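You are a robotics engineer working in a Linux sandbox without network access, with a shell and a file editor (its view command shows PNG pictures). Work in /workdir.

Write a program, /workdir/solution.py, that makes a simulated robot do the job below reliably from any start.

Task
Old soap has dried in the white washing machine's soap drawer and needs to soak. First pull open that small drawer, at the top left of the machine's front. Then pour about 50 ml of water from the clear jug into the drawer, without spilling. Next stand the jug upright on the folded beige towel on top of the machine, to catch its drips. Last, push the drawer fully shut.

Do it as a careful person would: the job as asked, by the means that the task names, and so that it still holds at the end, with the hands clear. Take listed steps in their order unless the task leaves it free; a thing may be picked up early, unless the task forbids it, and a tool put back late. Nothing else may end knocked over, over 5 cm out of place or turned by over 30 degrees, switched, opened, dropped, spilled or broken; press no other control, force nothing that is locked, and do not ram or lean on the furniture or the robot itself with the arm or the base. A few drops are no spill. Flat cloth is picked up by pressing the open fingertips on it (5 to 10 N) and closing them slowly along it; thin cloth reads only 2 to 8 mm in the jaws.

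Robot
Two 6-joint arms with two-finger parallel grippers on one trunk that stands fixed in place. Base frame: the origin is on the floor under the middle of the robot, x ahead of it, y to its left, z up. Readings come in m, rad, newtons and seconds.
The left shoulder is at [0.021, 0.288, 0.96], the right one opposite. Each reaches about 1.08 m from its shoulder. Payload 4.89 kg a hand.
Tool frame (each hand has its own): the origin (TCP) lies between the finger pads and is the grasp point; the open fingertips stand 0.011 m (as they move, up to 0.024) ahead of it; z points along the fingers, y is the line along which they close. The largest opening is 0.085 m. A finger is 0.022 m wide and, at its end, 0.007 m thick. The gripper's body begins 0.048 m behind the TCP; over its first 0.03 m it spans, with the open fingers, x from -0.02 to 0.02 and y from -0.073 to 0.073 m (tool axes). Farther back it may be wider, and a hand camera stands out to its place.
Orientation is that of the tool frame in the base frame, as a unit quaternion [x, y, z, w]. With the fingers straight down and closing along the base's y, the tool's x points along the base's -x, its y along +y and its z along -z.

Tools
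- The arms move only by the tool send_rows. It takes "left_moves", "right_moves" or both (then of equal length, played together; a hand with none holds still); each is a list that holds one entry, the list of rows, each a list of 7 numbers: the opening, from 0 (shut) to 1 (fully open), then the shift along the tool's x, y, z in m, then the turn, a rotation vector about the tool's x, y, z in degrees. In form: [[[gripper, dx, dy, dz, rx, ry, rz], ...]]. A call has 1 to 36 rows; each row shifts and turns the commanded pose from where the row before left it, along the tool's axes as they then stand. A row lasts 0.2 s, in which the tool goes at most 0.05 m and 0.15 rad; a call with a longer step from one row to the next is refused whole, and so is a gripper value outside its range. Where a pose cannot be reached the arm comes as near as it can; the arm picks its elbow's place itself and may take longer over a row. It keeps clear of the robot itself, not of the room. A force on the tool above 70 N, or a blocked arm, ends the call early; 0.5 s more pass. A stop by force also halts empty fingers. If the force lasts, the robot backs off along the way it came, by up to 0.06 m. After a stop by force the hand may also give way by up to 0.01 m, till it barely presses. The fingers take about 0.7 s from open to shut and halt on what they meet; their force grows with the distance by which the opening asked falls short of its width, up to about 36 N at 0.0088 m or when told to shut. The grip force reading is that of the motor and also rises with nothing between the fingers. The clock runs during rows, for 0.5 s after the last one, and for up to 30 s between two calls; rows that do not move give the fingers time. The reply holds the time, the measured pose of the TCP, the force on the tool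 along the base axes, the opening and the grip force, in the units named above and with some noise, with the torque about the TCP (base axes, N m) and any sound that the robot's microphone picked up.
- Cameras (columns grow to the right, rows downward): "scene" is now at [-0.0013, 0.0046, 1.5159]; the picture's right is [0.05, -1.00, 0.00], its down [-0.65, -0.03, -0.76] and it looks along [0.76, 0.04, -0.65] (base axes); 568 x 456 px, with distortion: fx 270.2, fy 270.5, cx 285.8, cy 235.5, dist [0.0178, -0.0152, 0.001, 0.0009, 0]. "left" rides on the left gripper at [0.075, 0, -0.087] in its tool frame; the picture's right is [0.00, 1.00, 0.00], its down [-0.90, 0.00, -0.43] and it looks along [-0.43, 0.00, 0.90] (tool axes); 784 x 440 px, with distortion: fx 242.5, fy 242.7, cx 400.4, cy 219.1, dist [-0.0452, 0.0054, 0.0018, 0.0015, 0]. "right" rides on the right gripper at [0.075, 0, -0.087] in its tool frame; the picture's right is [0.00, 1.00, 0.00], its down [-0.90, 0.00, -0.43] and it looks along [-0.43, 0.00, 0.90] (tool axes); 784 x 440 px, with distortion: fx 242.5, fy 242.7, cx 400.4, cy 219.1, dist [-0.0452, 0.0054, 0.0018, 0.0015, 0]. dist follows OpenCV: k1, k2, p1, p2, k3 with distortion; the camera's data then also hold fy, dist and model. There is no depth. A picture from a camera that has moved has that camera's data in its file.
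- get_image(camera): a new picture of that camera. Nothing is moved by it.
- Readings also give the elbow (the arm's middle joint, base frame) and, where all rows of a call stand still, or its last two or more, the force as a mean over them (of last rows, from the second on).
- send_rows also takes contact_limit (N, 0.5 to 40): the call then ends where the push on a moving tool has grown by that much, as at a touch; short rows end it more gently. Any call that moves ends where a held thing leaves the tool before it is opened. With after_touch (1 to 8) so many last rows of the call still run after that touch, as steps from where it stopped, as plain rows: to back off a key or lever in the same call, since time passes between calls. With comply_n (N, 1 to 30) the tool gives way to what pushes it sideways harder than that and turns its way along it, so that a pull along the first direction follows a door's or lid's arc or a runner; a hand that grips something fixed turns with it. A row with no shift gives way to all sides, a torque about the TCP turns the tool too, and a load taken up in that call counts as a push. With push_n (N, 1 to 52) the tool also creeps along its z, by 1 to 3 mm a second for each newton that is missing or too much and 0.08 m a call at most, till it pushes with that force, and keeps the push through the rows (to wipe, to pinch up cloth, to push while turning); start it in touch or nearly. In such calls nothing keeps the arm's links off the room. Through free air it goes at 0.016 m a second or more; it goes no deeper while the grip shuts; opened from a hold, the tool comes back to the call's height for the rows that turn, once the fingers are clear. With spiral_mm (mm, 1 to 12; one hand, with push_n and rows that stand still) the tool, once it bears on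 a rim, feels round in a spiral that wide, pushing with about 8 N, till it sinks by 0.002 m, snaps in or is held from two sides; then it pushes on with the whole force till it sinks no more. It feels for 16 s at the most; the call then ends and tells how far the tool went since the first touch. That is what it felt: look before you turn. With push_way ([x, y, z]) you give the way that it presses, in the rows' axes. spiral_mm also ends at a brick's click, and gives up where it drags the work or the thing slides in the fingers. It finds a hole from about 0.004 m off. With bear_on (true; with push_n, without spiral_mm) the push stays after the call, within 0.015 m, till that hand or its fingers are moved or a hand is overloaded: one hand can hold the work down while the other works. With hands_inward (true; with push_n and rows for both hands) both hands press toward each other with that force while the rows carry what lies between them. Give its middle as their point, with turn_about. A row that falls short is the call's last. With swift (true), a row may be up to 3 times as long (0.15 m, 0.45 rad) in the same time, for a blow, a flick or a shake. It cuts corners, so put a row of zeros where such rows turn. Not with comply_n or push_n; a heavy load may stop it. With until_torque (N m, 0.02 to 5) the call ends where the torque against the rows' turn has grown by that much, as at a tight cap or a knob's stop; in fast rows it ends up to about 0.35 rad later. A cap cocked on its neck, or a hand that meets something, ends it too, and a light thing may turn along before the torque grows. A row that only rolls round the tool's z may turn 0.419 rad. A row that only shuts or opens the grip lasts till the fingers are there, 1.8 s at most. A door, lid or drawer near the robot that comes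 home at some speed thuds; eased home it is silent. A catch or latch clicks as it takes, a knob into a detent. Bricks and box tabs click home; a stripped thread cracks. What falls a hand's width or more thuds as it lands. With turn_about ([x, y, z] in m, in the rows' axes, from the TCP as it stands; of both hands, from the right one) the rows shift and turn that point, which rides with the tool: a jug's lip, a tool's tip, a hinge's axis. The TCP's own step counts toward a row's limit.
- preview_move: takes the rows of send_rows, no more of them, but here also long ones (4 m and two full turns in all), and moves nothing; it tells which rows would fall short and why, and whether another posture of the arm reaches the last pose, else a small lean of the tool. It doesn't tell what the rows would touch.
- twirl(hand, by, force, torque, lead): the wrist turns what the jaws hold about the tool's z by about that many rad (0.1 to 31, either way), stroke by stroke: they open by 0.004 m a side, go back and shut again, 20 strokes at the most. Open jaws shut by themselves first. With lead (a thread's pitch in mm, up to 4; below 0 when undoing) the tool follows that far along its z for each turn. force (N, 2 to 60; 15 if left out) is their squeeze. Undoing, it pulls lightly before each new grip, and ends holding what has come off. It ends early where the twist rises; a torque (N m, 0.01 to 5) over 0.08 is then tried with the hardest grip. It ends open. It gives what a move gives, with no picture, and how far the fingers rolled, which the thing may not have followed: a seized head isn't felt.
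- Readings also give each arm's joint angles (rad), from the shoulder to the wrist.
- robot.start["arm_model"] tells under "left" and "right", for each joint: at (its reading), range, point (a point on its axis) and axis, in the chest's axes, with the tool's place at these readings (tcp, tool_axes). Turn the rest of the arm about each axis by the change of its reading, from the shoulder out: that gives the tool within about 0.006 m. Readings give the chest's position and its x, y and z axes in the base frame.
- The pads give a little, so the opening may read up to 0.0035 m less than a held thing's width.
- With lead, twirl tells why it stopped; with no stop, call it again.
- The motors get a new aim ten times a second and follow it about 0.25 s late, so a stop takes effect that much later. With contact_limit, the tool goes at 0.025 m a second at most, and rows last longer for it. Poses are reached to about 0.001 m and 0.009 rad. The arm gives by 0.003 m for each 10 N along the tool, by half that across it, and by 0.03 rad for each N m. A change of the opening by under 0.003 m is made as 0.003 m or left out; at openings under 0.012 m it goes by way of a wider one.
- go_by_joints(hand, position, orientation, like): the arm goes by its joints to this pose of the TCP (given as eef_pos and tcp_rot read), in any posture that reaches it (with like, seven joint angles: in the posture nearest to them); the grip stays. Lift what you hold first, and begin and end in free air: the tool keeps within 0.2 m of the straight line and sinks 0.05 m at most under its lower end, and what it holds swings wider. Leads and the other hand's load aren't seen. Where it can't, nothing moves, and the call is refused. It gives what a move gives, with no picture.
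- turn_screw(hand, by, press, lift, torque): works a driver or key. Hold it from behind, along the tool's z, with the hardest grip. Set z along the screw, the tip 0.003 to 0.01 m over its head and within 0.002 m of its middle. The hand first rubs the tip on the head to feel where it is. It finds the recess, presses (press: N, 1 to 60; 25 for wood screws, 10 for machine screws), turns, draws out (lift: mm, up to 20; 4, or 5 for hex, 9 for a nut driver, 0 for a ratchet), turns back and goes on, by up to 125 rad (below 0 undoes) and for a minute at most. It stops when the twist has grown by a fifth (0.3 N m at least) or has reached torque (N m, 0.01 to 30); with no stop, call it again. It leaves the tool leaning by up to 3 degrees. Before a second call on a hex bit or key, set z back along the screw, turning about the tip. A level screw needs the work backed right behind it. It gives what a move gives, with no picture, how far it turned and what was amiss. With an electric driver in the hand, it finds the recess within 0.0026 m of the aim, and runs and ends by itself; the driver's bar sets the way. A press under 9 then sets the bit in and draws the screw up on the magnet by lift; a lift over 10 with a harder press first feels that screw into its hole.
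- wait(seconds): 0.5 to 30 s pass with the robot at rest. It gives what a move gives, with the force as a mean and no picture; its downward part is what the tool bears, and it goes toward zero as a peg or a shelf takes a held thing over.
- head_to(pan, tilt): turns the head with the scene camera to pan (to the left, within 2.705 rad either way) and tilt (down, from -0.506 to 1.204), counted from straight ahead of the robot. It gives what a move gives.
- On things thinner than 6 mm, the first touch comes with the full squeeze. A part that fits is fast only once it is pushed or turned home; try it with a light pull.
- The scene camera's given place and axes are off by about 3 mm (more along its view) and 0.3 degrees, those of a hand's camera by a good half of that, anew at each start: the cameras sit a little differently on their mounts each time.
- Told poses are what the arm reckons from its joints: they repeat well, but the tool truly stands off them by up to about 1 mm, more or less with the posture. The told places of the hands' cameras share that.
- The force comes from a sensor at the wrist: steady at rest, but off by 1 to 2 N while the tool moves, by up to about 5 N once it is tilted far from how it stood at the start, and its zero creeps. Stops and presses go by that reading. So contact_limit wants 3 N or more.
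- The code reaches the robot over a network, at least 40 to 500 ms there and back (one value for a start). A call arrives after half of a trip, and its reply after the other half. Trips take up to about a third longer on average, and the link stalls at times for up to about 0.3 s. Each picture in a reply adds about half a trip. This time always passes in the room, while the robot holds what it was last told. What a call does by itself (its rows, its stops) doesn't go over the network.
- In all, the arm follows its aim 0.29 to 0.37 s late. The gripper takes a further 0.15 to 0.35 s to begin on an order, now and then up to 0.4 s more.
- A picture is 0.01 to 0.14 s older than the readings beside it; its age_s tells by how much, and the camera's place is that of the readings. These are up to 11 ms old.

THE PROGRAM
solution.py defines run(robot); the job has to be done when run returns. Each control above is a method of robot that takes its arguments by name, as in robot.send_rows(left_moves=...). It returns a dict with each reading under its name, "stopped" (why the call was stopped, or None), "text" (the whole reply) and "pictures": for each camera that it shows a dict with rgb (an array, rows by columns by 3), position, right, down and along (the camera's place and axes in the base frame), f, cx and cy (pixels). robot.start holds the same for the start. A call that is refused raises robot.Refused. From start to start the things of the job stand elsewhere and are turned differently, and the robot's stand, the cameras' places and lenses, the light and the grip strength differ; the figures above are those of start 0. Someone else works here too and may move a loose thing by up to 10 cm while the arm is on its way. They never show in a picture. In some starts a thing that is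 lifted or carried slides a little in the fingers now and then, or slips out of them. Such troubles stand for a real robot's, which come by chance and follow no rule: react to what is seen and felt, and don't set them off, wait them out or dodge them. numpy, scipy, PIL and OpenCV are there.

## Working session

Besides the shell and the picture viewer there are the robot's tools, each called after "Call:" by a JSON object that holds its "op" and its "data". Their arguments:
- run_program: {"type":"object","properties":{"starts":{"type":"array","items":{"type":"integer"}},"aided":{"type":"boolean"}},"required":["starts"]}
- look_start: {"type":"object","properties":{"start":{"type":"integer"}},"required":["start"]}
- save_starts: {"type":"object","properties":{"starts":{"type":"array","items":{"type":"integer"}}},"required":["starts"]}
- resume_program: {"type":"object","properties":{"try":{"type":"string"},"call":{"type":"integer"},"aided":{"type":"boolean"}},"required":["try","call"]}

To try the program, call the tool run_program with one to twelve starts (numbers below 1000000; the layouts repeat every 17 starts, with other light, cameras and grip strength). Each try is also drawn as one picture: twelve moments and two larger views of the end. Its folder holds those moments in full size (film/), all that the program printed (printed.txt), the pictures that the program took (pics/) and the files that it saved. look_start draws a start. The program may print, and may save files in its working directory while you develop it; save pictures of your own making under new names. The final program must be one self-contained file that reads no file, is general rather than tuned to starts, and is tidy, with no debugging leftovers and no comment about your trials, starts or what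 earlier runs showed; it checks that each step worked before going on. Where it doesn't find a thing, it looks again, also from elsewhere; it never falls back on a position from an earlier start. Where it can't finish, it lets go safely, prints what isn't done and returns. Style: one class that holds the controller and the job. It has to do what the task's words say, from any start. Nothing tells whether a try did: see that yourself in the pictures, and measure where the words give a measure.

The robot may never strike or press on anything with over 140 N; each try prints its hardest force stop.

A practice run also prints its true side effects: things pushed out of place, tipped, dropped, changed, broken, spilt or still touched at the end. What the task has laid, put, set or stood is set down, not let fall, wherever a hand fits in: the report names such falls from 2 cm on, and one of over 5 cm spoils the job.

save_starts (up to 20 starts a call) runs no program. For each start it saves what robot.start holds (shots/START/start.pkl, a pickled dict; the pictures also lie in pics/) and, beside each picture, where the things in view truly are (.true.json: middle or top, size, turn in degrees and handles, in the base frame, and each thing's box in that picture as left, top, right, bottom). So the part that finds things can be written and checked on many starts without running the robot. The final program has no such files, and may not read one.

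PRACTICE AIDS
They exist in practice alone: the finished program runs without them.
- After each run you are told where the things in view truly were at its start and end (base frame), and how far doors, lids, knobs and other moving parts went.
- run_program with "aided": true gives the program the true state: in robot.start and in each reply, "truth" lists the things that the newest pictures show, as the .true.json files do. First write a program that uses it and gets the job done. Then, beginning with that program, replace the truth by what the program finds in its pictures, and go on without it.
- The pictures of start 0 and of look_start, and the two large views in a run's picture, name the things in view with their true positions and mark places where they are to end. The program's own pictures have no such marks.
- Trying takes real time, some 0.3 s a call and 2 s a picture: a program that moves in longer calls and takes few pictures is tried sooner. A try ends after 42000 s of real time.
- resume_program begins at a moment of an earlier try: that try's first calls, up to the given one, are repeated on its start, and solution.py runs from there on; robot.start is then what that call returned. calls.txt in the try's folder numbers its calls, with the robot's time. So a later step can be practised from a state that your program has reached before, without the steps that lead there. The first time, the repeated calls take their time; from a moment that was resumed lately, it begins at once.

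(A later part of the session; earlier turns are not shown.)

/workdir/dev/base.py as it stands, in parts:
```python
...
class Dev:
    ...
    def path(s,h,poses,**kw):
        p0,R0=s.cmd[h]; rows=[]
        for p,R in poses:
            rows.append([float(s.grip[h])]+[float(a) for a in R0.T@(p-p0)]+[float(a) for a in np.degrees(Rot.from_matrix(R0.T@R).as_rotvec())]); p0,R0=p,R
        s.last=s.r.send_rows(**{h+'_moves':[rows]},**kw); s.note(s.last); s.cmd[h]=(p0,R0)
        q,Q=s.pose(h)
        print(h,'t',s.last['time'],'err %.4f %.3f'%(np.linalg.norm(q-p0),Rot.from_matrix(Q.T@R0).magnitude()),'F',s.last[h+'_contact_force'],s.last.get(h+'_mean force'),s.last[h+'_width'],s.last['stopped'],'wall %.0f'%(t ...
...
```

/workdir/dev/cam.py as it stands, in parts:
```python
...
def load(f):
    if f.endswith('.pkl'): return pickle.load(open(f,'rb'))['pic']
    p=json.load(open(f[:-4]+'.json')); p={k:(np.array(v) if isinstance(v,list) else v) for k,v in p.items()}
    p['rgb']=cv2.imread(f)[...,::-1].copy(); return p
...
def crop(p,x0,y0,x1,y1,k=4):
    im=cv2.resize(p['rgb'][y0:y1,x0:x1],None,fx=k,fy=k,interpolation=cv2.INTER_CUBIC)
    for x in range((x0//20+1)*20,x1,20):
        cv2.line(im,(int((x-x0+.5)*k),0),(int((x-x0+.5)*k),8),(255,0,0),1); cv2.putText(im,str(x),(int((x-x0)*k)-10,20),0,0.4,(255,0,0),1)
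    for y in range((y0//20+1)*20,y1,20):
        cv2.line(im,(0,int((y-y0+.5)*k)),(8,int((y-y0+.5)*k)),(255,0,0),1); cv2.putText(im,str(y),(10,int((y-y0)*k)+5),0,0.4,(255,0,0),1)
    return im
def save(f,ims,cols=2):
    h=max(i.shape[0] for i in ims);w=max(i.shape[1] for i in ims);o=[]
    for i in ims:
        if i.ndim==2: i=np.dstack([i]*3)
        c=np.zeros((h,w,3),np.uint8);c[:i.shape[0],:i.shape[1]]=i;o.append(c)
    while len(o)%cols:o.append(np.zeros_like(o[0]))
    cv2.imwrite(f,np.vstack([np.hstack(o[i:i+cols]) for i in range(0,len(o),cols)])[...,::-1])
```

```bash
cd /workdir; python3 - <<'EOF'
import sys; sys.path.insert(0,'dev')
from cam import *
def L(k): return load(f'runs/008_start0/shot_{k}.pkl')['rgb'][::-1,::-1]
z=lambda im,k: cv2.resize(im,None,fx=k,fy=k,interpolation=cv2.INTER_CUBIC)
save('pics/a.png',[z(L('a')[:,350:],1.7),z(L('c')[:,350:],1.7),z(L('b')[190:440,270:520],3),z(L('d')[190:440,270:520],3),L('e')[::-1,::-1],L('f')[::-1,::-1]])
EOF
cat runs/008_start0/calls.txt | tail -12
```

```text
29 54.0 s get_image
30 55.3 s send_rows
31 60.3 s send_rows
32 60.5 s get_image
33 60.7 s get_image
34 60.9 s get_image
35 61.1 s get_image
36 65.7 s send_rows
37 65.8 s get_image
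38 67.5 s wait
39 67.6 s get_image
40 67.8 s get_image
```

View /workdir/pics/a.png

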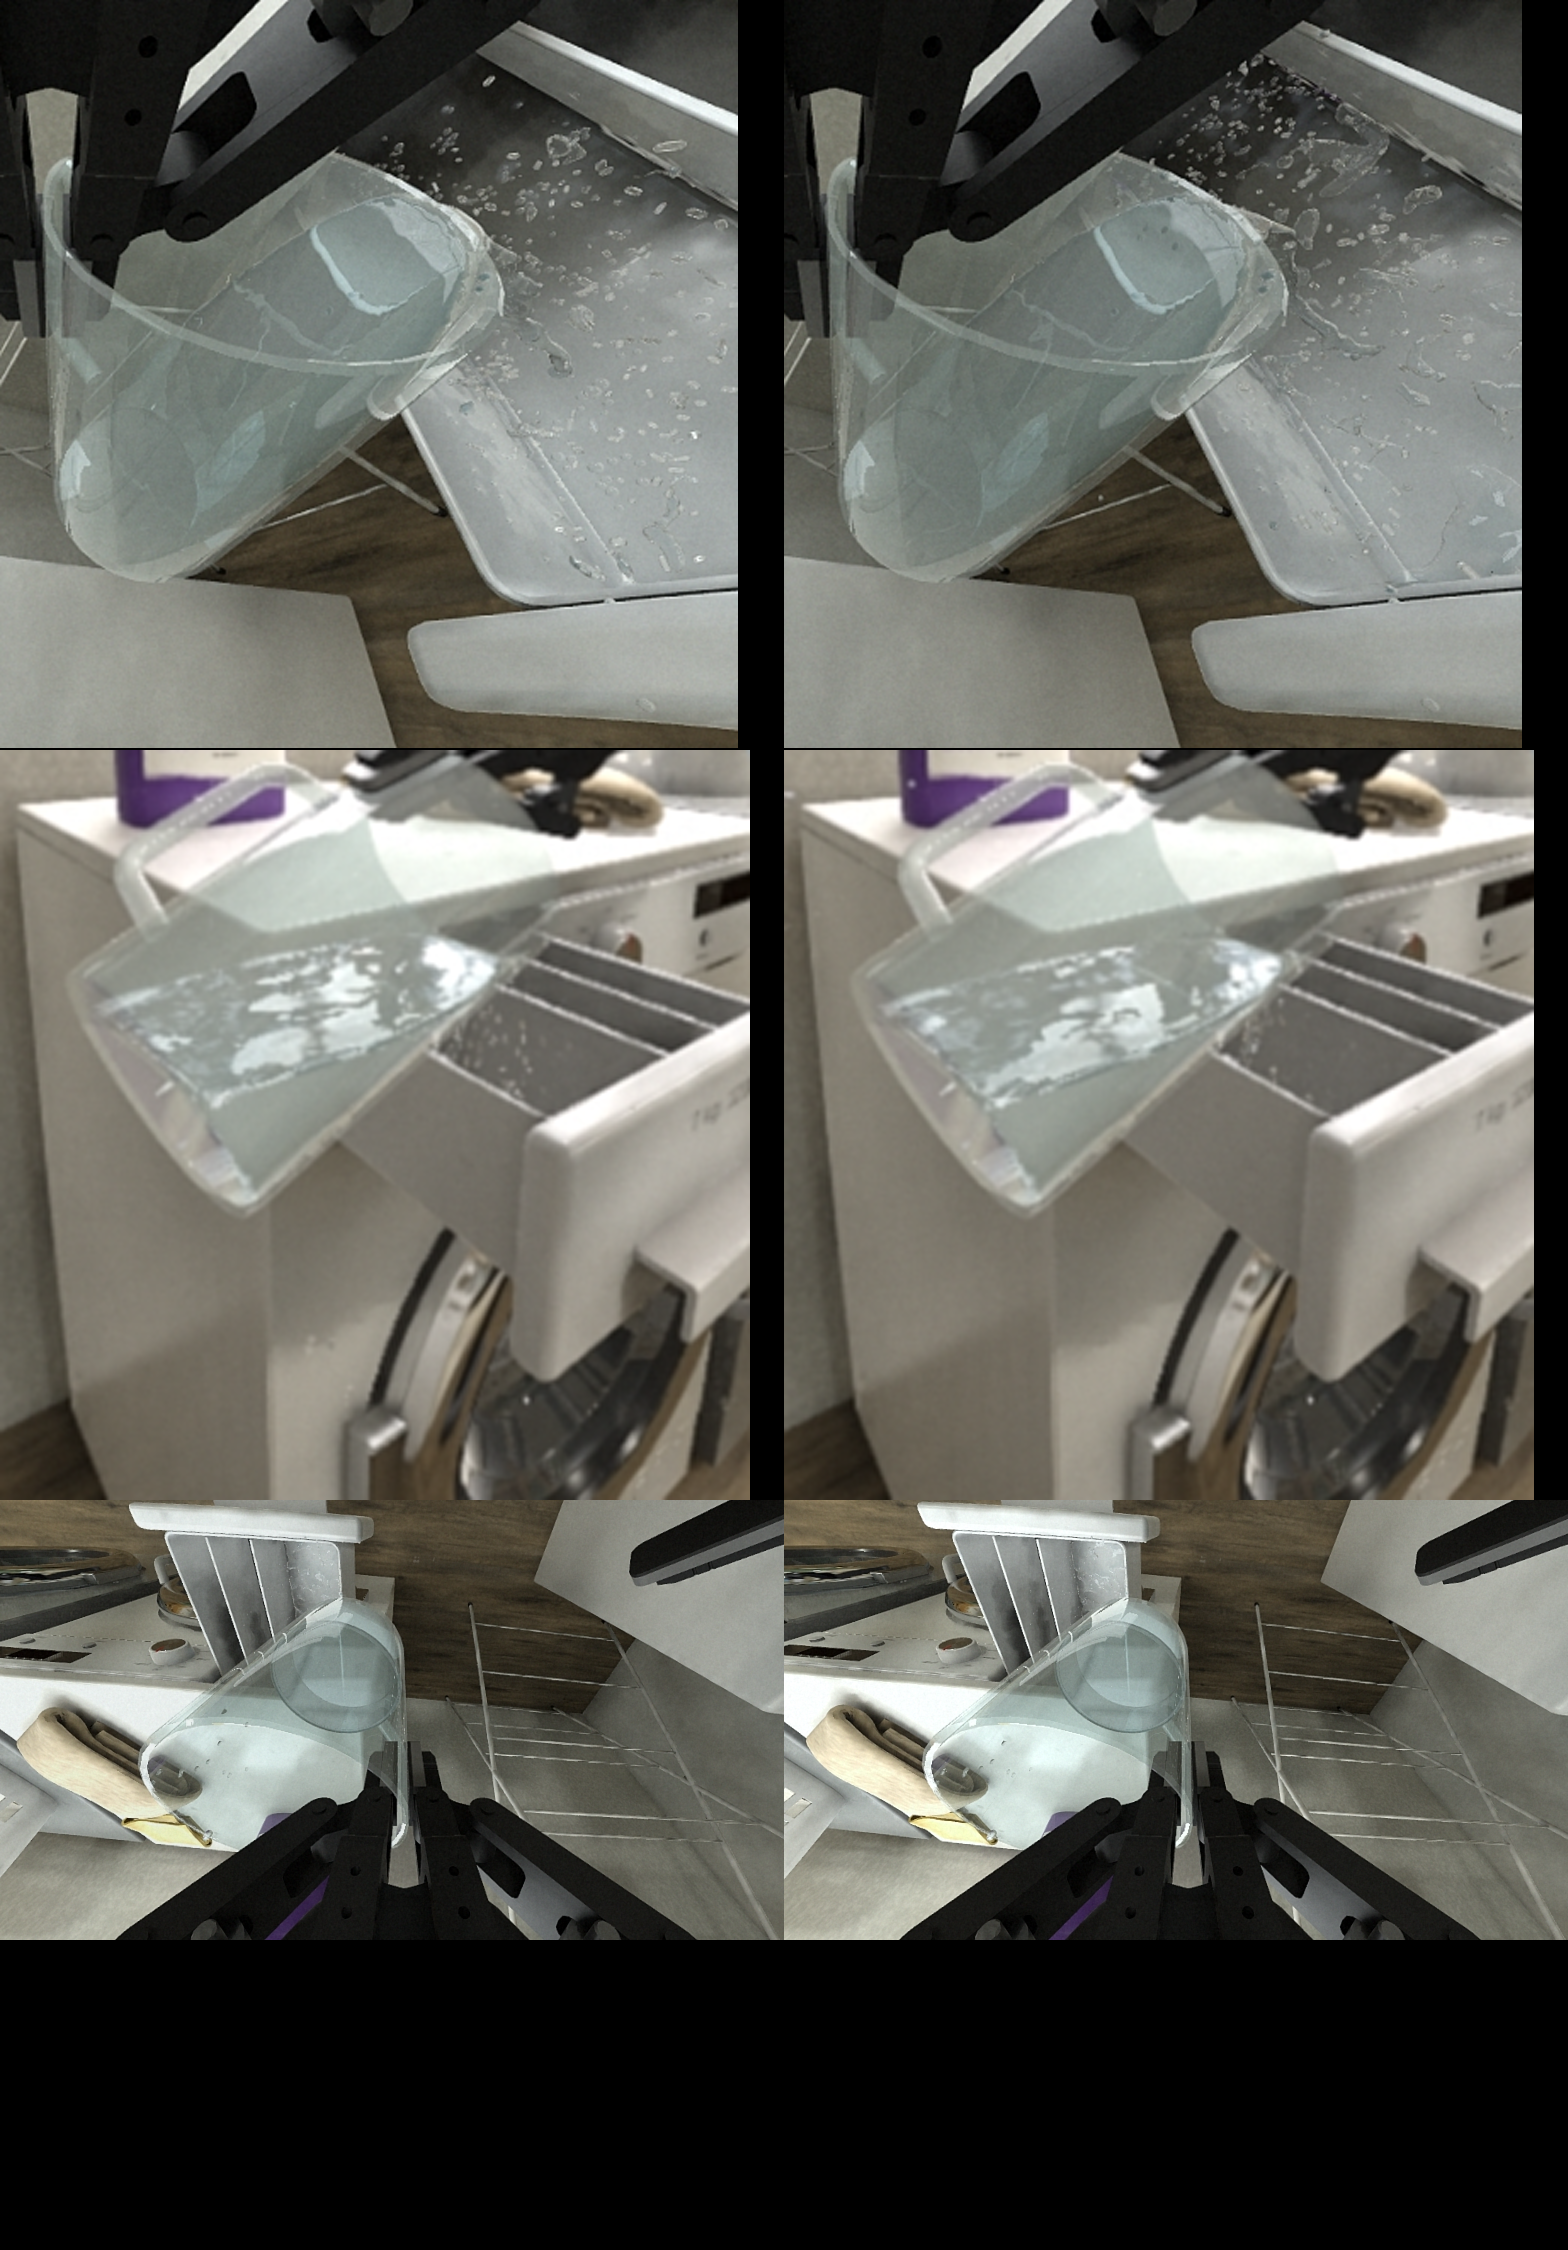

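```bash
cd /workdir; python3 - <<'EOF'
import sys; sys.path.insert(0,'dev')
from cam import *
fs=['007_start0/shot_up0','007_start0/shot_up1','008_start0/shot_e','008_start0/shot_f']
save('pics/a.png',[crop(load(f'runs/{k}.pkl'),250,85,420,255,4) for k in fs])
EOF
```

```text
(no output)
```

View /workdir/pics/a.png

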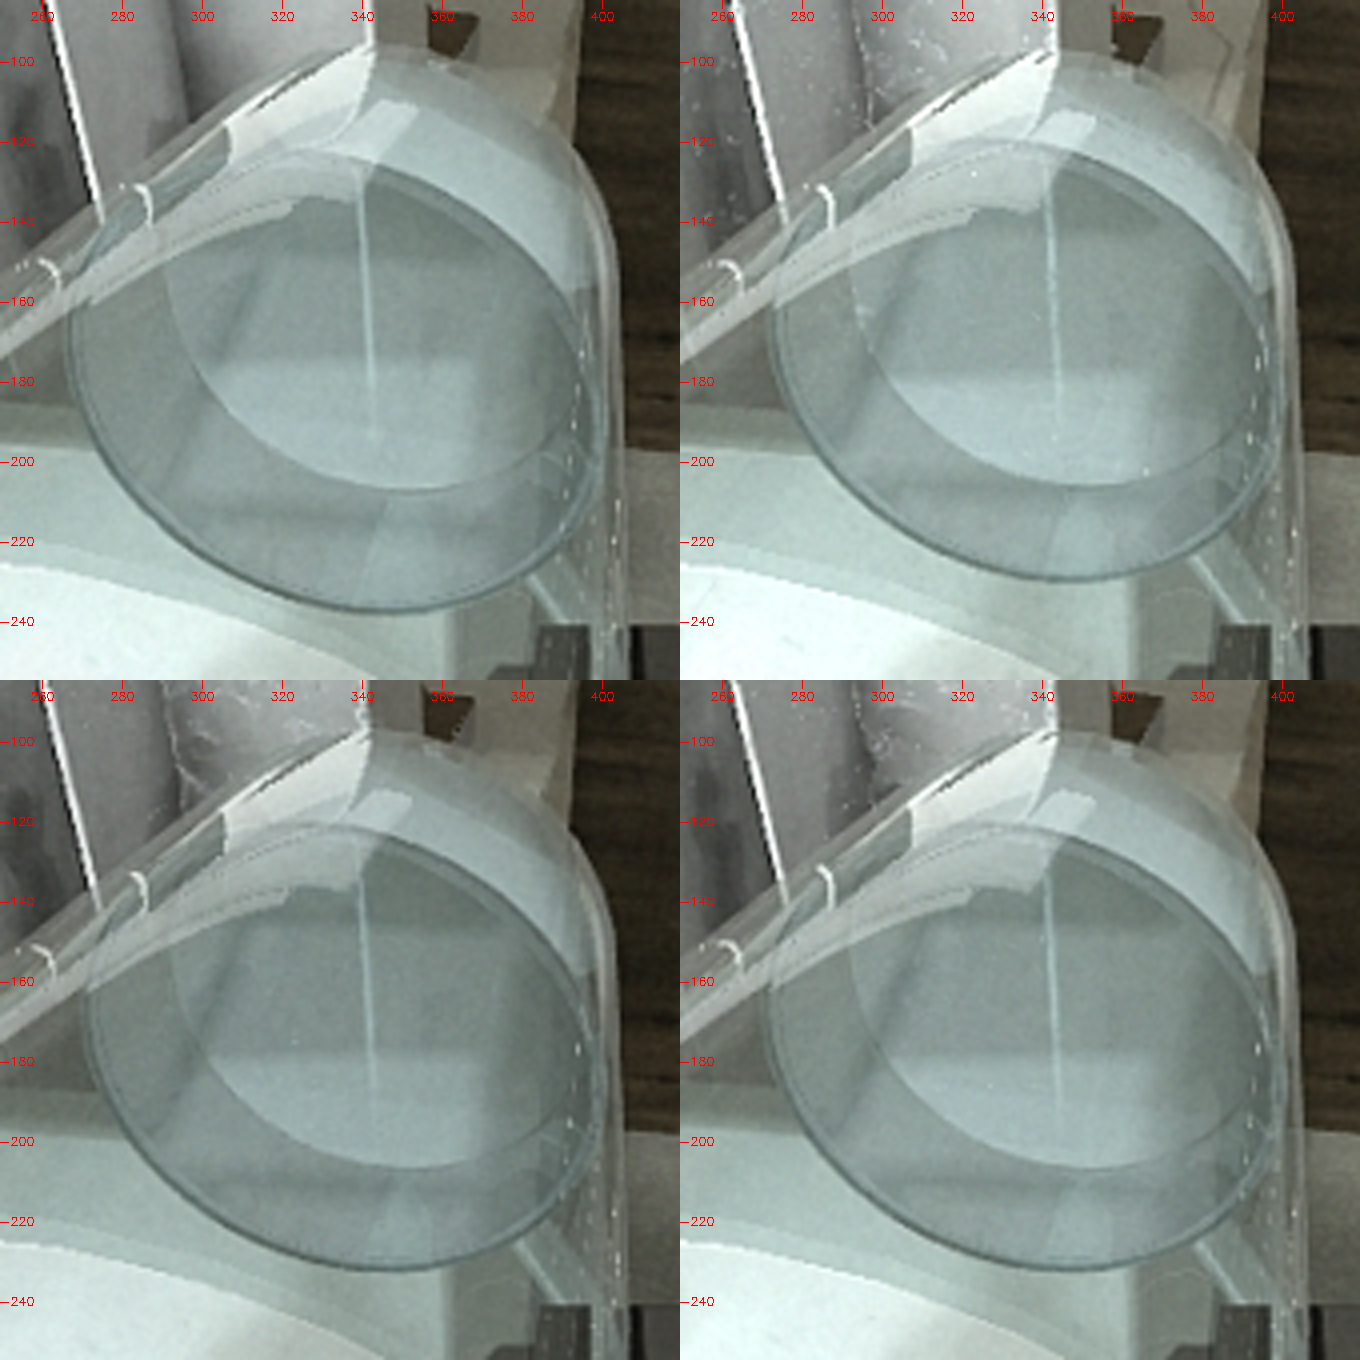

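```bash
cd /workdir; ls; ls dev runs shots; cat dev/base.py dev/cam.py dev/kin.py
```

```text
dev
pics
runs
shots
solution.py
start0
dev:
base.py
cam.py
e1.py
e2.py
e3.py
e4.py
e5.py
e6.py
e7.py
k0.py
kin.py
mont.py
pour0.py
t.py

runs:
002_start0
003_start0
004_start0
005_start0
006_start0
007_start0
008_start0

shots:
0
1
10
11
12
13
14
15
16
2
3
4
5
6
7
8
9
import numpy as np, cv2, pickle, time
from scipy.spatial.transform import Rotation as Rot
np.set_printoptions(precision=4, suppress=True, linewidth=200)
UP=np.array([0,0,1.])
def unit(v):
    v=np.asarray(v,float); return v/np.linalg.norm(v)
def frame(z,x):
    z=unit(z); x=unit(np.asarray(x,float)-z*np.dot(x,z)); return np.column_stack([x,np.cross(z,x),z])
class Dev:
    def __init__(s,robot):
        s.r=robot; s.last=robot.start; s.n=0
        s.cmd={h:s.pose(h) for h in('left','right')}
        s.grip={h:min(1,robot.start[h+'_width']/0.085) for h in('left','right')}
        s.T={}
        s.note(robot.start)
    def note(s,rep):
        for t in rep.get('truth',[]) if isinstance(rep.get('truth',[]),list) else rep['truth']['things']: s.T[t['name']]=t
    def pose(s,h):
        return np.array(s.last[h+'_eef_pos']),Rot.from_quat(s.last[h+'_tcp_rot']).as_matrix()
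    def rows(s,h,p,R,g,v=0.045,w=0.14,n=1):
        p0,R0=s.cmd[h]
        rv=Rot.from_matrix(R0.T@R).as_rotvec()
        n=max(n,int(np.ceil(max(np.linalg.norm(p-p0)/v,np.linalg.norm(rv)/w))))
        out=[];Rc=R0
        for i in range(n):
            out.append([float(g)]+[float(a) for a in Rc.T@(p-p0)/n]+[float(a) for a in np.degrees(rv/n)])
            Rc=Rc@Rot.from_rotvec(rv/n).as_matrix()
        return out
    def move(s,h,p,R=None,g=None,v=0.045,w=0.14,n=1,**kw):
        p=np.array(p,float)
        R=s.cmd[h][1] if R is None else R
        if g is not None: s.grip[h]=g
        rows=s.rows(h,p,R,s.grip[h],v,w,n)
        for i in range(0,len(rows),36):
            s.last=s.r.send_rows(**{h+'_moves':[rows[i:i+36]]},**kw); s.note(s.last)
            if s.last['stopped']: break
        q,Q=s.pose(h)
        err=np.linalg.norm(q-p); ang=Rot.from_matrix(Q.T@R).magnitude()
        print(h,'t',s.last['time'],'at',q,'err %.4f %.3f'%(err,ang),'F',s.last[h+'_contact_force'],'M',s.last[h+'_moment'],'w',s.last[h+'_width'],s.last[h+'_grasp_force'],'q',s.last[h+'_joint angles'],s.last['stopped'],list(s.last.get('pictures',{})))
        s.cmd[h]=(q,Q) if (s.last['stopped'] or err>0.01 or ang>0.05) else (p,R)
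        return s.last
    def shot(s,c,name=None):
        rep=s.r.get_image(camera=c); s.note(rep)
        s.n+=1
        pickle.dump({'pic':rep['pictures'][c],'truth':rep.get('truth'),'last':{k:v for k,v in s.last.items() if k!='pictures'}},open('shot_%s.pkl'%(name or s.n),'wb'))
        return rep
    def look(s,h,eye,at,up,name=None,g=None):
        CAM=frame([-0.43,0,0.903],[0.903,0,0.43])
        C=frame(np.array(at)-eye,up)
        R=C@CAM.T
        s.move(h,np.array(eye)-R@np.array([0.075,0,-0.087]),R,g=g)
        return s.shot(h,name)
    def path(s,h,poses,**kw):
        p0,R0=s.cmd[h]; rows=[]
        for p,R in poses:
            rows.append([float(s.grip[h])]+[float(a) for a in R0.T@(p-p0)]+[float(a) for a in np.degrees(Rot.from_matrix(R0.T@R).as_rotvec())]); p0,R0=p,R
        s.last=s.r.send_rows(**{h+'_moves':[rows]},**kw); s.note(s.last); s.cmd[h]=(p0,R0)
        q,Q=s.pose(h)
        print(h,'t',s.last['time'],'err %.4f %.3f'%(np.linalg.norm(q-p0),Rot.from_matrix(Q.T@R0).magnitude()),'F',s.last[h+'_contact_force'],s.last.get(h+'_mean force'),s.last[h+'_width'],s.last['stopped'],'wall %.0f'%(time.time()-s.t0))
Dev.t0=time.time()
import numpy as np, cv2, pickle, json
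np.set_printoptions(precision=4, suppress=True, linewidth=200)
def load(f):
    if f.endswith('.pkl'): return pickle.load(open(f,'rb'))['pic']
    p=json.load(open(f[:-4]+'.json')); p={k:(np.array(v) if isinstance(v,list) else v) for k,v in p.items()}
    p['rgb']=cv2.imread(f)[...,::-1].copy(); return p
def proj(p,X):
    X=np.asarray(X,float)-p['position']
    z=X@p['along']; x=X@p['right']/z; y=X@p['down']/z
    k1,k2,p1,p2,k3=p['dist']; r=x*x+y*y; g=1+k1*r+k2*r*r+k3*r**3
    return np.stack([p['f']*(x*g+2*p1*x*y+p2*(r+2*x*x))+p['cx'],p['fy']*(y*g+p1*(r+2*y*y)+2*p2*x*y)+p['cy']],-1)
def ray(p,uv):
    K=np.array([[p['f'],0,p['cx']],[0,p['fy'],p['cy']],[0,0,1]])
    n=cv2.undistortPointsIter(np.array(uv,float).reshape(-1,1,2),K,np.array(p['dist'],float),None,None,(3,30,1e-9))[:,0]
    d=n[:,:1]*p['right']+n[:,1:]*p['down']+p['along']
    return (d/np.linalg.norm(d,axis=1,keepdims=True)).reshape(np.shape(uv)[:-1]+(3,))
def tri(obs):
    A=np.zeros((3,3));b=np.zeros(3)
    for p,uv in obs:
        d=ray(p,uv);M=np.eye(3)-np.outer(d,d);A+=M;b+=M@p['position']
    X=np.linalg.solve(A,b); return X,[np.round(proj(p,X)-uv,1).tolist() for p,uv in obs]
def rect(p,o,u,v,nu,nv,res):
    a,b=np.meshgrid(np.arange(nu),np.arange(nv))
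    X=np.array(o)+a[...,None]*res*np.array(u)+b[...,None]*res*np.array(v)
    uv=proj(p,X).astype(np.float32)
    return cv2.remap(p['rgb'],uv[...,0],uv[...,1],cv2.INTER_CUBIC)
def crop(p,x0,y0,x1,y1,k=4):
    im=cv2.resize(p['rgb'][y0:y1,x0:x1],None,fx=k,fy=k,interpolation=cv2.INTER_CUBIC)
    for x in range((x0//20+1)*20,x1,20):
        cv2.line(im,(int((x-x0+.5)*k),0),(int((x-x0+.5)*k),8),(255,0,0),1); cv2.putText(im,str(x),(int((x-x0)*k)-10,20),0,0.4,(255,0,0),1)
    for y in range((y0//20+1)*20,y1,20):
        cv2.line(im,(0,int((y-y0+.5)*k)),(8,int((y-y0+.5)*k)),(255,0,0),1); cv2.putText(im,str(y),(10,int((y-y0)*k)+5),0,0.4,(255,0,0),1)
    return im
def save(f,ims,cols=2):
    h=max(i.shape[0] for i in ims);w=max(i.shape[1] for i in ims);o=[]
    for i in ims:
        if i.ndim==2: i=np.dstack([i]*3)
        c=np.zeros((h,w,3),np.uint8);c[:i.shape[0],:i.shape[1]]=i;o.append(c)
    while len(o)%cols:o.append(np.zeros_like(o[0]))
    cv2.imwrite(f,np.vstack([np.hstack(o[i:i+cols]) for i in range(0,len(o),cols)])[...,::-1])
import numpy as np
from scipy.spatial.transform import Rotation as Rot
LO=np.array([-2.967,-1.658,0.035,-1.152,-2.967,-3.054]); HI=np.array([2.967,1.955,2.862,4.765,2.967,3.054])
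def rx(a): c,s=np.cos(a),np.sin(a); return np.array([[1,0,0],[0,c,-s],[0,s,c]])
def ry(a): c,s=np.cos(a),np.sin(a); return np.array([[c,0,s],[0,1,0],[-s,0,c]])
def rz(a): c,s=np.cos(a),np.sin(a); return np.array([[c,-s,0],[s,c,0],[0,0,1]])
def R0(s): return np.array([[-1,0,0],[0,0,-s],[0,-s,0.]])
def fk(h,q):
    s=1 if h=='left' else -1
    B=np.array([0.06,0.42*s,0.96]); Z=rz(-s*q[0])
    sh=B+Z@[0,-0.138*s,0]; e0=sh+Z@ry(q[1])@[0,0,0.425]; e1=e0+Z@[0,0.131*s,0]
    w0=e1+Z@ry(q[1]+q[2])@[0,0,0.392]; w1=w0+Z@[0,-0.127*s,0]
    A=Z@ry(q[1]+q[2]-q[3]); W=w1+A@[0.1,0,0]
    R=A@rx(s*q[4])@ry(q[5])@R0(s)
    return W+R[:,2]*0.242,R,np.array([sh,e0,e1,w0,w1,W])
def ik(h,p,R):
    s=1 if h=='left' else -1
    W=p-R[:,2]*0.242-[0.06,0.42*s,0.96]
    r2=W[0]**2+W[1]**2-0.134**2
    if r2<0: return []
    r=np.sqrt(r2); psi=np.arctan2(W[1],W[0])-np.arctan2(-0.134*s,r)
    M=rz(-psi)@R@R0(s).T; out=[]
    for sg in(1,-1):
        b=sg*np.arccos(np.clip(M[1,1],-1,1))
        th=np.arctan2(sg*M[0,1],sg*M[2,1]); q6=np.arctan2(sg*M[1,0],-sg*M[1,2])
        x,z=r-0.1*np.cos(th),W[2]+0.1*np.sin(th)
        c=(x*x+z*z-0.425**2-0.392**2)/(2*0.425*0.392)
        if abs(c)>1: continue
        q3=np.arccos(c); q2=np.arctan2(x,z)-np.arctan2(0.392*np.sin(q3),0.425+0.392*c)
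        q4=(q2+q3-th+1.335)%(2*np.pi)-1.335
        out.append(np.array([-s*psi,q2,q3,q4,s*b,q6]))
    return out
def margin(q): return min((q-LO).min(),(HI-q).min())
```

```bash
cd /workdir; cat dev/e6.py; echo ------; cat dev/pour0.py; echo -----; cat dev/e7.py; ls runs/007_start0 runs/008_start0; cat runs/008_start0/printed.txt | tail -40
```

```text
def run(robot):
    d=Dev(robot)
    dr=d.T['washing machine soap drawer']; H=np.array(dr['handles'][0]); ax=unit(dr['axis']); lf=np.cross(ax,UP); H[2]=0
    F=np.column_stack([-ax,lf,UP])
    def M(x,y,z): return H+F@[x,y,z]
    def zz(p,yaw=0): return F@Rot.from_euler('z',yaw,degrees=True).apply([np.cos(np.radians(p)),0,-np.sin(np.radians(p))])
    h='right'
    d.move('left',[0.42,0.42,1.22])
    d.move(h,M(-0.1,-0.1,0.95),frame(zz(50),-UP+ax))
    R=frame(zz(5,15),-lf)
    d.move(h,M(-0.05,0,0.753),R,g=0.55)
    d.move(h,M(0.02,0,0.753),R,contact_limit=4)
    p,_=d.pose(h); print('touch',F.T@(p-H))
    d.move(h,p+ax*0.004)
    d.move(h,p+ax*0.004,g=0,n=5)
    d.move(h,p+ax*0.079,v=0.008)
    d.move(h,d.cmd[h][0],g=0.55,n=4)
    d.move(h,d.cmd[h][0]+ax*0.028)
    d.move(h,d.cmd[h][0]+UP*0.17,frame(zz(30,10),-lf),g=0.55)
    R=frame(zz(85),ax)
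    d.move(h,M(-0.075+0.066,0.039,0.90),R,g=0); d.shot(h)
    d.move(h,M(-0.075+0.066,0.039,0.818),R,v=0.015); d.shot(h)
    d.move(h,M(-0.18+0.057,0.039,0.818),R,v=0.008)
    d.move(h,M(-0.18+0.07,0.039,0.818),R)
    d.move(h,M(-0.18+0.07,0.039,1.1),R,g=0.45); d.shot(h)
    print(d.T['washing machine soap drawer'])
    j=d.T['water jug']; a=np.radians(j['yaw']); u=np.array([np.cos(a),np.sin(a),0])
    C=np.array(j['centre'])+u*0.024; C[2]=0.85
    az=155;pitch=15
    n=np.array([np.cos(np.radians(az)),np.sin(np.radians(az)),0]); t=np.cross(UP,n)
    z=-UP*np.cos(np.radians(pitch))-t*np.sin(np.radians(pitch))-n*0.037
    R=frame(z,t); G=C+n*0.0515+UP*0.146
    d.move(h,G-R[:,2]*0.1,R,g=0.45); d.shot(h)
    d.move(h,G,R,v=0.02); d.shot(h)
    d.move(h,G,R,g=0,n=6)
    d.move(h,G+UP*0.03,R,v=0.01); d.shot(h)
    lip0=C-n*0.0535+UP*0.16
    def hold(lip,yaw,tilt):
        Y=Rot.from_euler('z',yaw-az,degrees=True); m=Y.apply(n)
        Q=(Rot.from_rotvec(np.cross(m,UP)*np.radians(tilt))*Y).as_matrix()
        return lip+Q@(G-lip0),Q@R
    d.move(h,*hold(M(-0.055,0.05,1.04),90,0),v=0.015,w=0.07); d.shot(h,'up0')
    d.move('left',M(-0.17,0.28,1.0),frame(F@[0.6,-0.6,-0.55],[0,0,-1]))
    d.shot('left','lup0')
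    def tilt(th,th0):
        for x in np.linspace(th0,th,int(abs(th-th0)/10)+2)[1:]:
            zl=max(0.855,0.86+0.165*np.cos(np.radians(x))-0.065) if x>50 else np.interp(x,[0,50],[1.04,0.901])
            d.move(h,*hold(M(-0.055,0.05,zl),90,x),v=0.015,w=0.05)
    tilt(55,0); th0=55
    for th in (60,62,64,66,68):
        tilt(th,th0); th0=th
        d.shot('left','l%da'%th); print(d.T['water jug'])
        for i in range(3):
            r=robot.wait(seconds=2); print(r['right_mean force'],r['right_moment'],[l for l in r['text'].split('\n') if 'ound' in l])
        d.shot(h,'r%d'%th)
    tilt(0,th0); d.shot(h,'up1'); d.shot('left','lup1')
    T=np.array(d.T['folded hand towel']['centre']); T[2]=0.905
    d.move(h,*hold(M(-0.055,0.05,1.09),90,0),v=0.015,w=0.07)
    d.move(h,*hold(T-lf*0.0535+UP*0.185,90,0),v=0.015,w=0.07); d.shot(h)
    for i in range(8):
        d.move(h,d.cmd[h][0]-UP*0.005)
        if d.last['right_contact_force'][2]>2: break
    d.shot(h); print(d.T['water jug'])
    d.move(h,d.cmd[h][0],g=0.45,n=5)
    d.move(h,d.cmd[h][0]-d.cmd[h][1][:,2]*0.08,v=0.02); d.shot(h); print(d.T['water jug'],d.T['folded hand towel'])
------
def setup(robot):
    d=Dev(robot); d.grip['right']=0
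    H=np.array([0.583,0.076,0]); ax=unit([-1,0.08,0]); lf=np.cross(ax,UP); F=np.column_stack([-ax,lf,UP])
    def M(x,y,z): return H+F@[x,y,z]
    a=np.radians(-85); u=np.array([np.cos(a),np.sin(a),0]); C=np.array([0.739,0.032,0.85])+u*0.024
    az=155;pitch=15
    n=np.array([np.cos(np.radians(az)),np.sin(np.radians(az)),0]); t=np.cross(UP,n)
    z=-UP*np.cos(np.radians(pitch))-t*np.sin(np.radians(pitch))-n*0.037
    R=frame(z,t); G=C+n*0.0515+UP*0.146
    lip0=C-n*0.0535+UP*0.16
    def hold(lip,yaw,tilt):
        Y=Rot.from_euler('z',yaw-az,degrees=True); m=Y.apply(n)
        Q=(Rot.from_rotvec(np.cross(m,UP)*np.radians(tilt))*Y).as_matrix()
        return lip+Q@(G-lip0),Q@R
    d.cmd['right']=hold(M(-0.055,0.05,1.04),90,0)
    return d,M,F,hold
-----
def run(robot):
    d,M,F,hold=setup(robot); h='right'
    def P(x):
        y=np.interp(x,[0,50,62],[0.05,0.05,0.04])
        return hold(M(-0.055,y,np.interp(x,[0,30,50,60,66,70],[1.04,0.95,0.88,0.855,0.848,0.845])),90,x)
    d.move('left',M(-0.2,0.17,0.95),frame(F@[0.7,-0.4,-0.65],[0,0,-1]))
    d.path(h,[P(x) for x in list(np.linspace(0,56,15)[1:])+[59,61.5,63.5,65,66.5,68,69]])
    d.shot('right','a'); d.shot('left','b'); d.shot('right','c'); d.shot('left','d')
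    d.path(h,[P(x) for x in [66,62,58]+list(np.linspace(54,0,14))])
    d.shot('right','e')
    r=robot.wait(seconds=1); print(time.time()-d.t0)
    d.shot('right','f'); d.shot('left','g')
runs/007_start0:
calls.txt
film
film.png
pics
printed.txt
shot_1.pkl
shot_2.pkl
shot_21.pkl
shot_22.pkl
shot_23.pkl
shot_3.pkl
shot_4.pkl
shot_5.pkl
shot_6.pkl
shot_l60a.pkl
shot_l62a.pkl
shot_l64a.pkl
shot_l66a.pkl
shot_l68a.pkl
shot_lup0.pkl
shot_lup1.pkl
shot_r60.pkl
shot_r62.pkl
shot_r64.pkl
shot_r66.pkl
shot_r68.pkl
shot_up0.pkl
shot_up1.pkl
solution.py

runs/008_start0:
calls.txt
film
film.png
pics
printed.txt
shot_a.pkl
shot_b.pkl
shot_c.pkl
shot_d.pkl
shot_e.pkl
shot_f.pkl
shot_g.pkl
solution.py
left t 55.3 at [0.4131 0.3067 0.9717] err 0.0527 0.124 F [3.5, 3.7, -1.9] M [-0.43, 0.12, -0.58] w 0.0852 0.0 q [-0.775, -0.789, 0.0, 2.765, 2.077, 0.641, -1.435] None []
right t 60.3 err 0.0009 0.005 F [0.7, -1.7, -4.0] None 0.0052 None wall 290
right t 65.7 err 0.0009 0.009 F [-0.9, 0.8, -5.3] None 0.0052 None wall 908
1036.6140472888947
```

```bash
cd /workdir; python3 - <<'E'
import sys; sys.path.insert(0,'dev')
from cam import *
ims=[load(f)['rgb'] for f in ['runs/007_start0/shot_up0.pkl','runs/007_start0/shot_up1.pkl','runs/008_start0/shot_f.pkl','runs/008_start0/shot_g.pkl','runs/007_start0/shot_4.pkl','runs/007_start0/shot_5.pkl']]
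save('/tmp/a.png',ims,2)
ims=[load('shots/%d/pics/000_scene.png'%i)['rgb'] for i in range(9)]
save('/tmp/b.png',ims,3)
ims=[load('shots/%d/pics/000_scene.png'%i)['rgb'] for i in range(9,17)]
save('/tmp/c.png',ims,3)
E
cat shots/0/pics/000_scene.true.json | head -c 3000
```

```text
{"time_s": 0.0, "things": [{"name": "washing machine soap drawer", "centre": [0.687, 0.063, 0.77], "handles": [[0.583, 0.076, 0.751]], "moves": "slides", "axis": [-1.0, 0.08, 0.0], "now": 0.0, "shut_open": [0.0, 0.2], "box": [244, 271, 306, 298]}, {"name": "water jug", "centre": [0.739, 0.032, 0.93], "size": [0.155, 0.107, 0.16], "yaw": -85.0, "tilt": 0, "foot_top_z": [0.85, 1.01], "box": [266, 199, 312, 254]}, {"name": "folded hand towel", "centre": [0.75, -0.25, 0.878], "size": [0.238, 0.176, 0.055], "yaw": -150.0, "tilt": 0, "foot_top_z": [0.85, 0.905], "box": [331, 217, 405, 269]}]}
```

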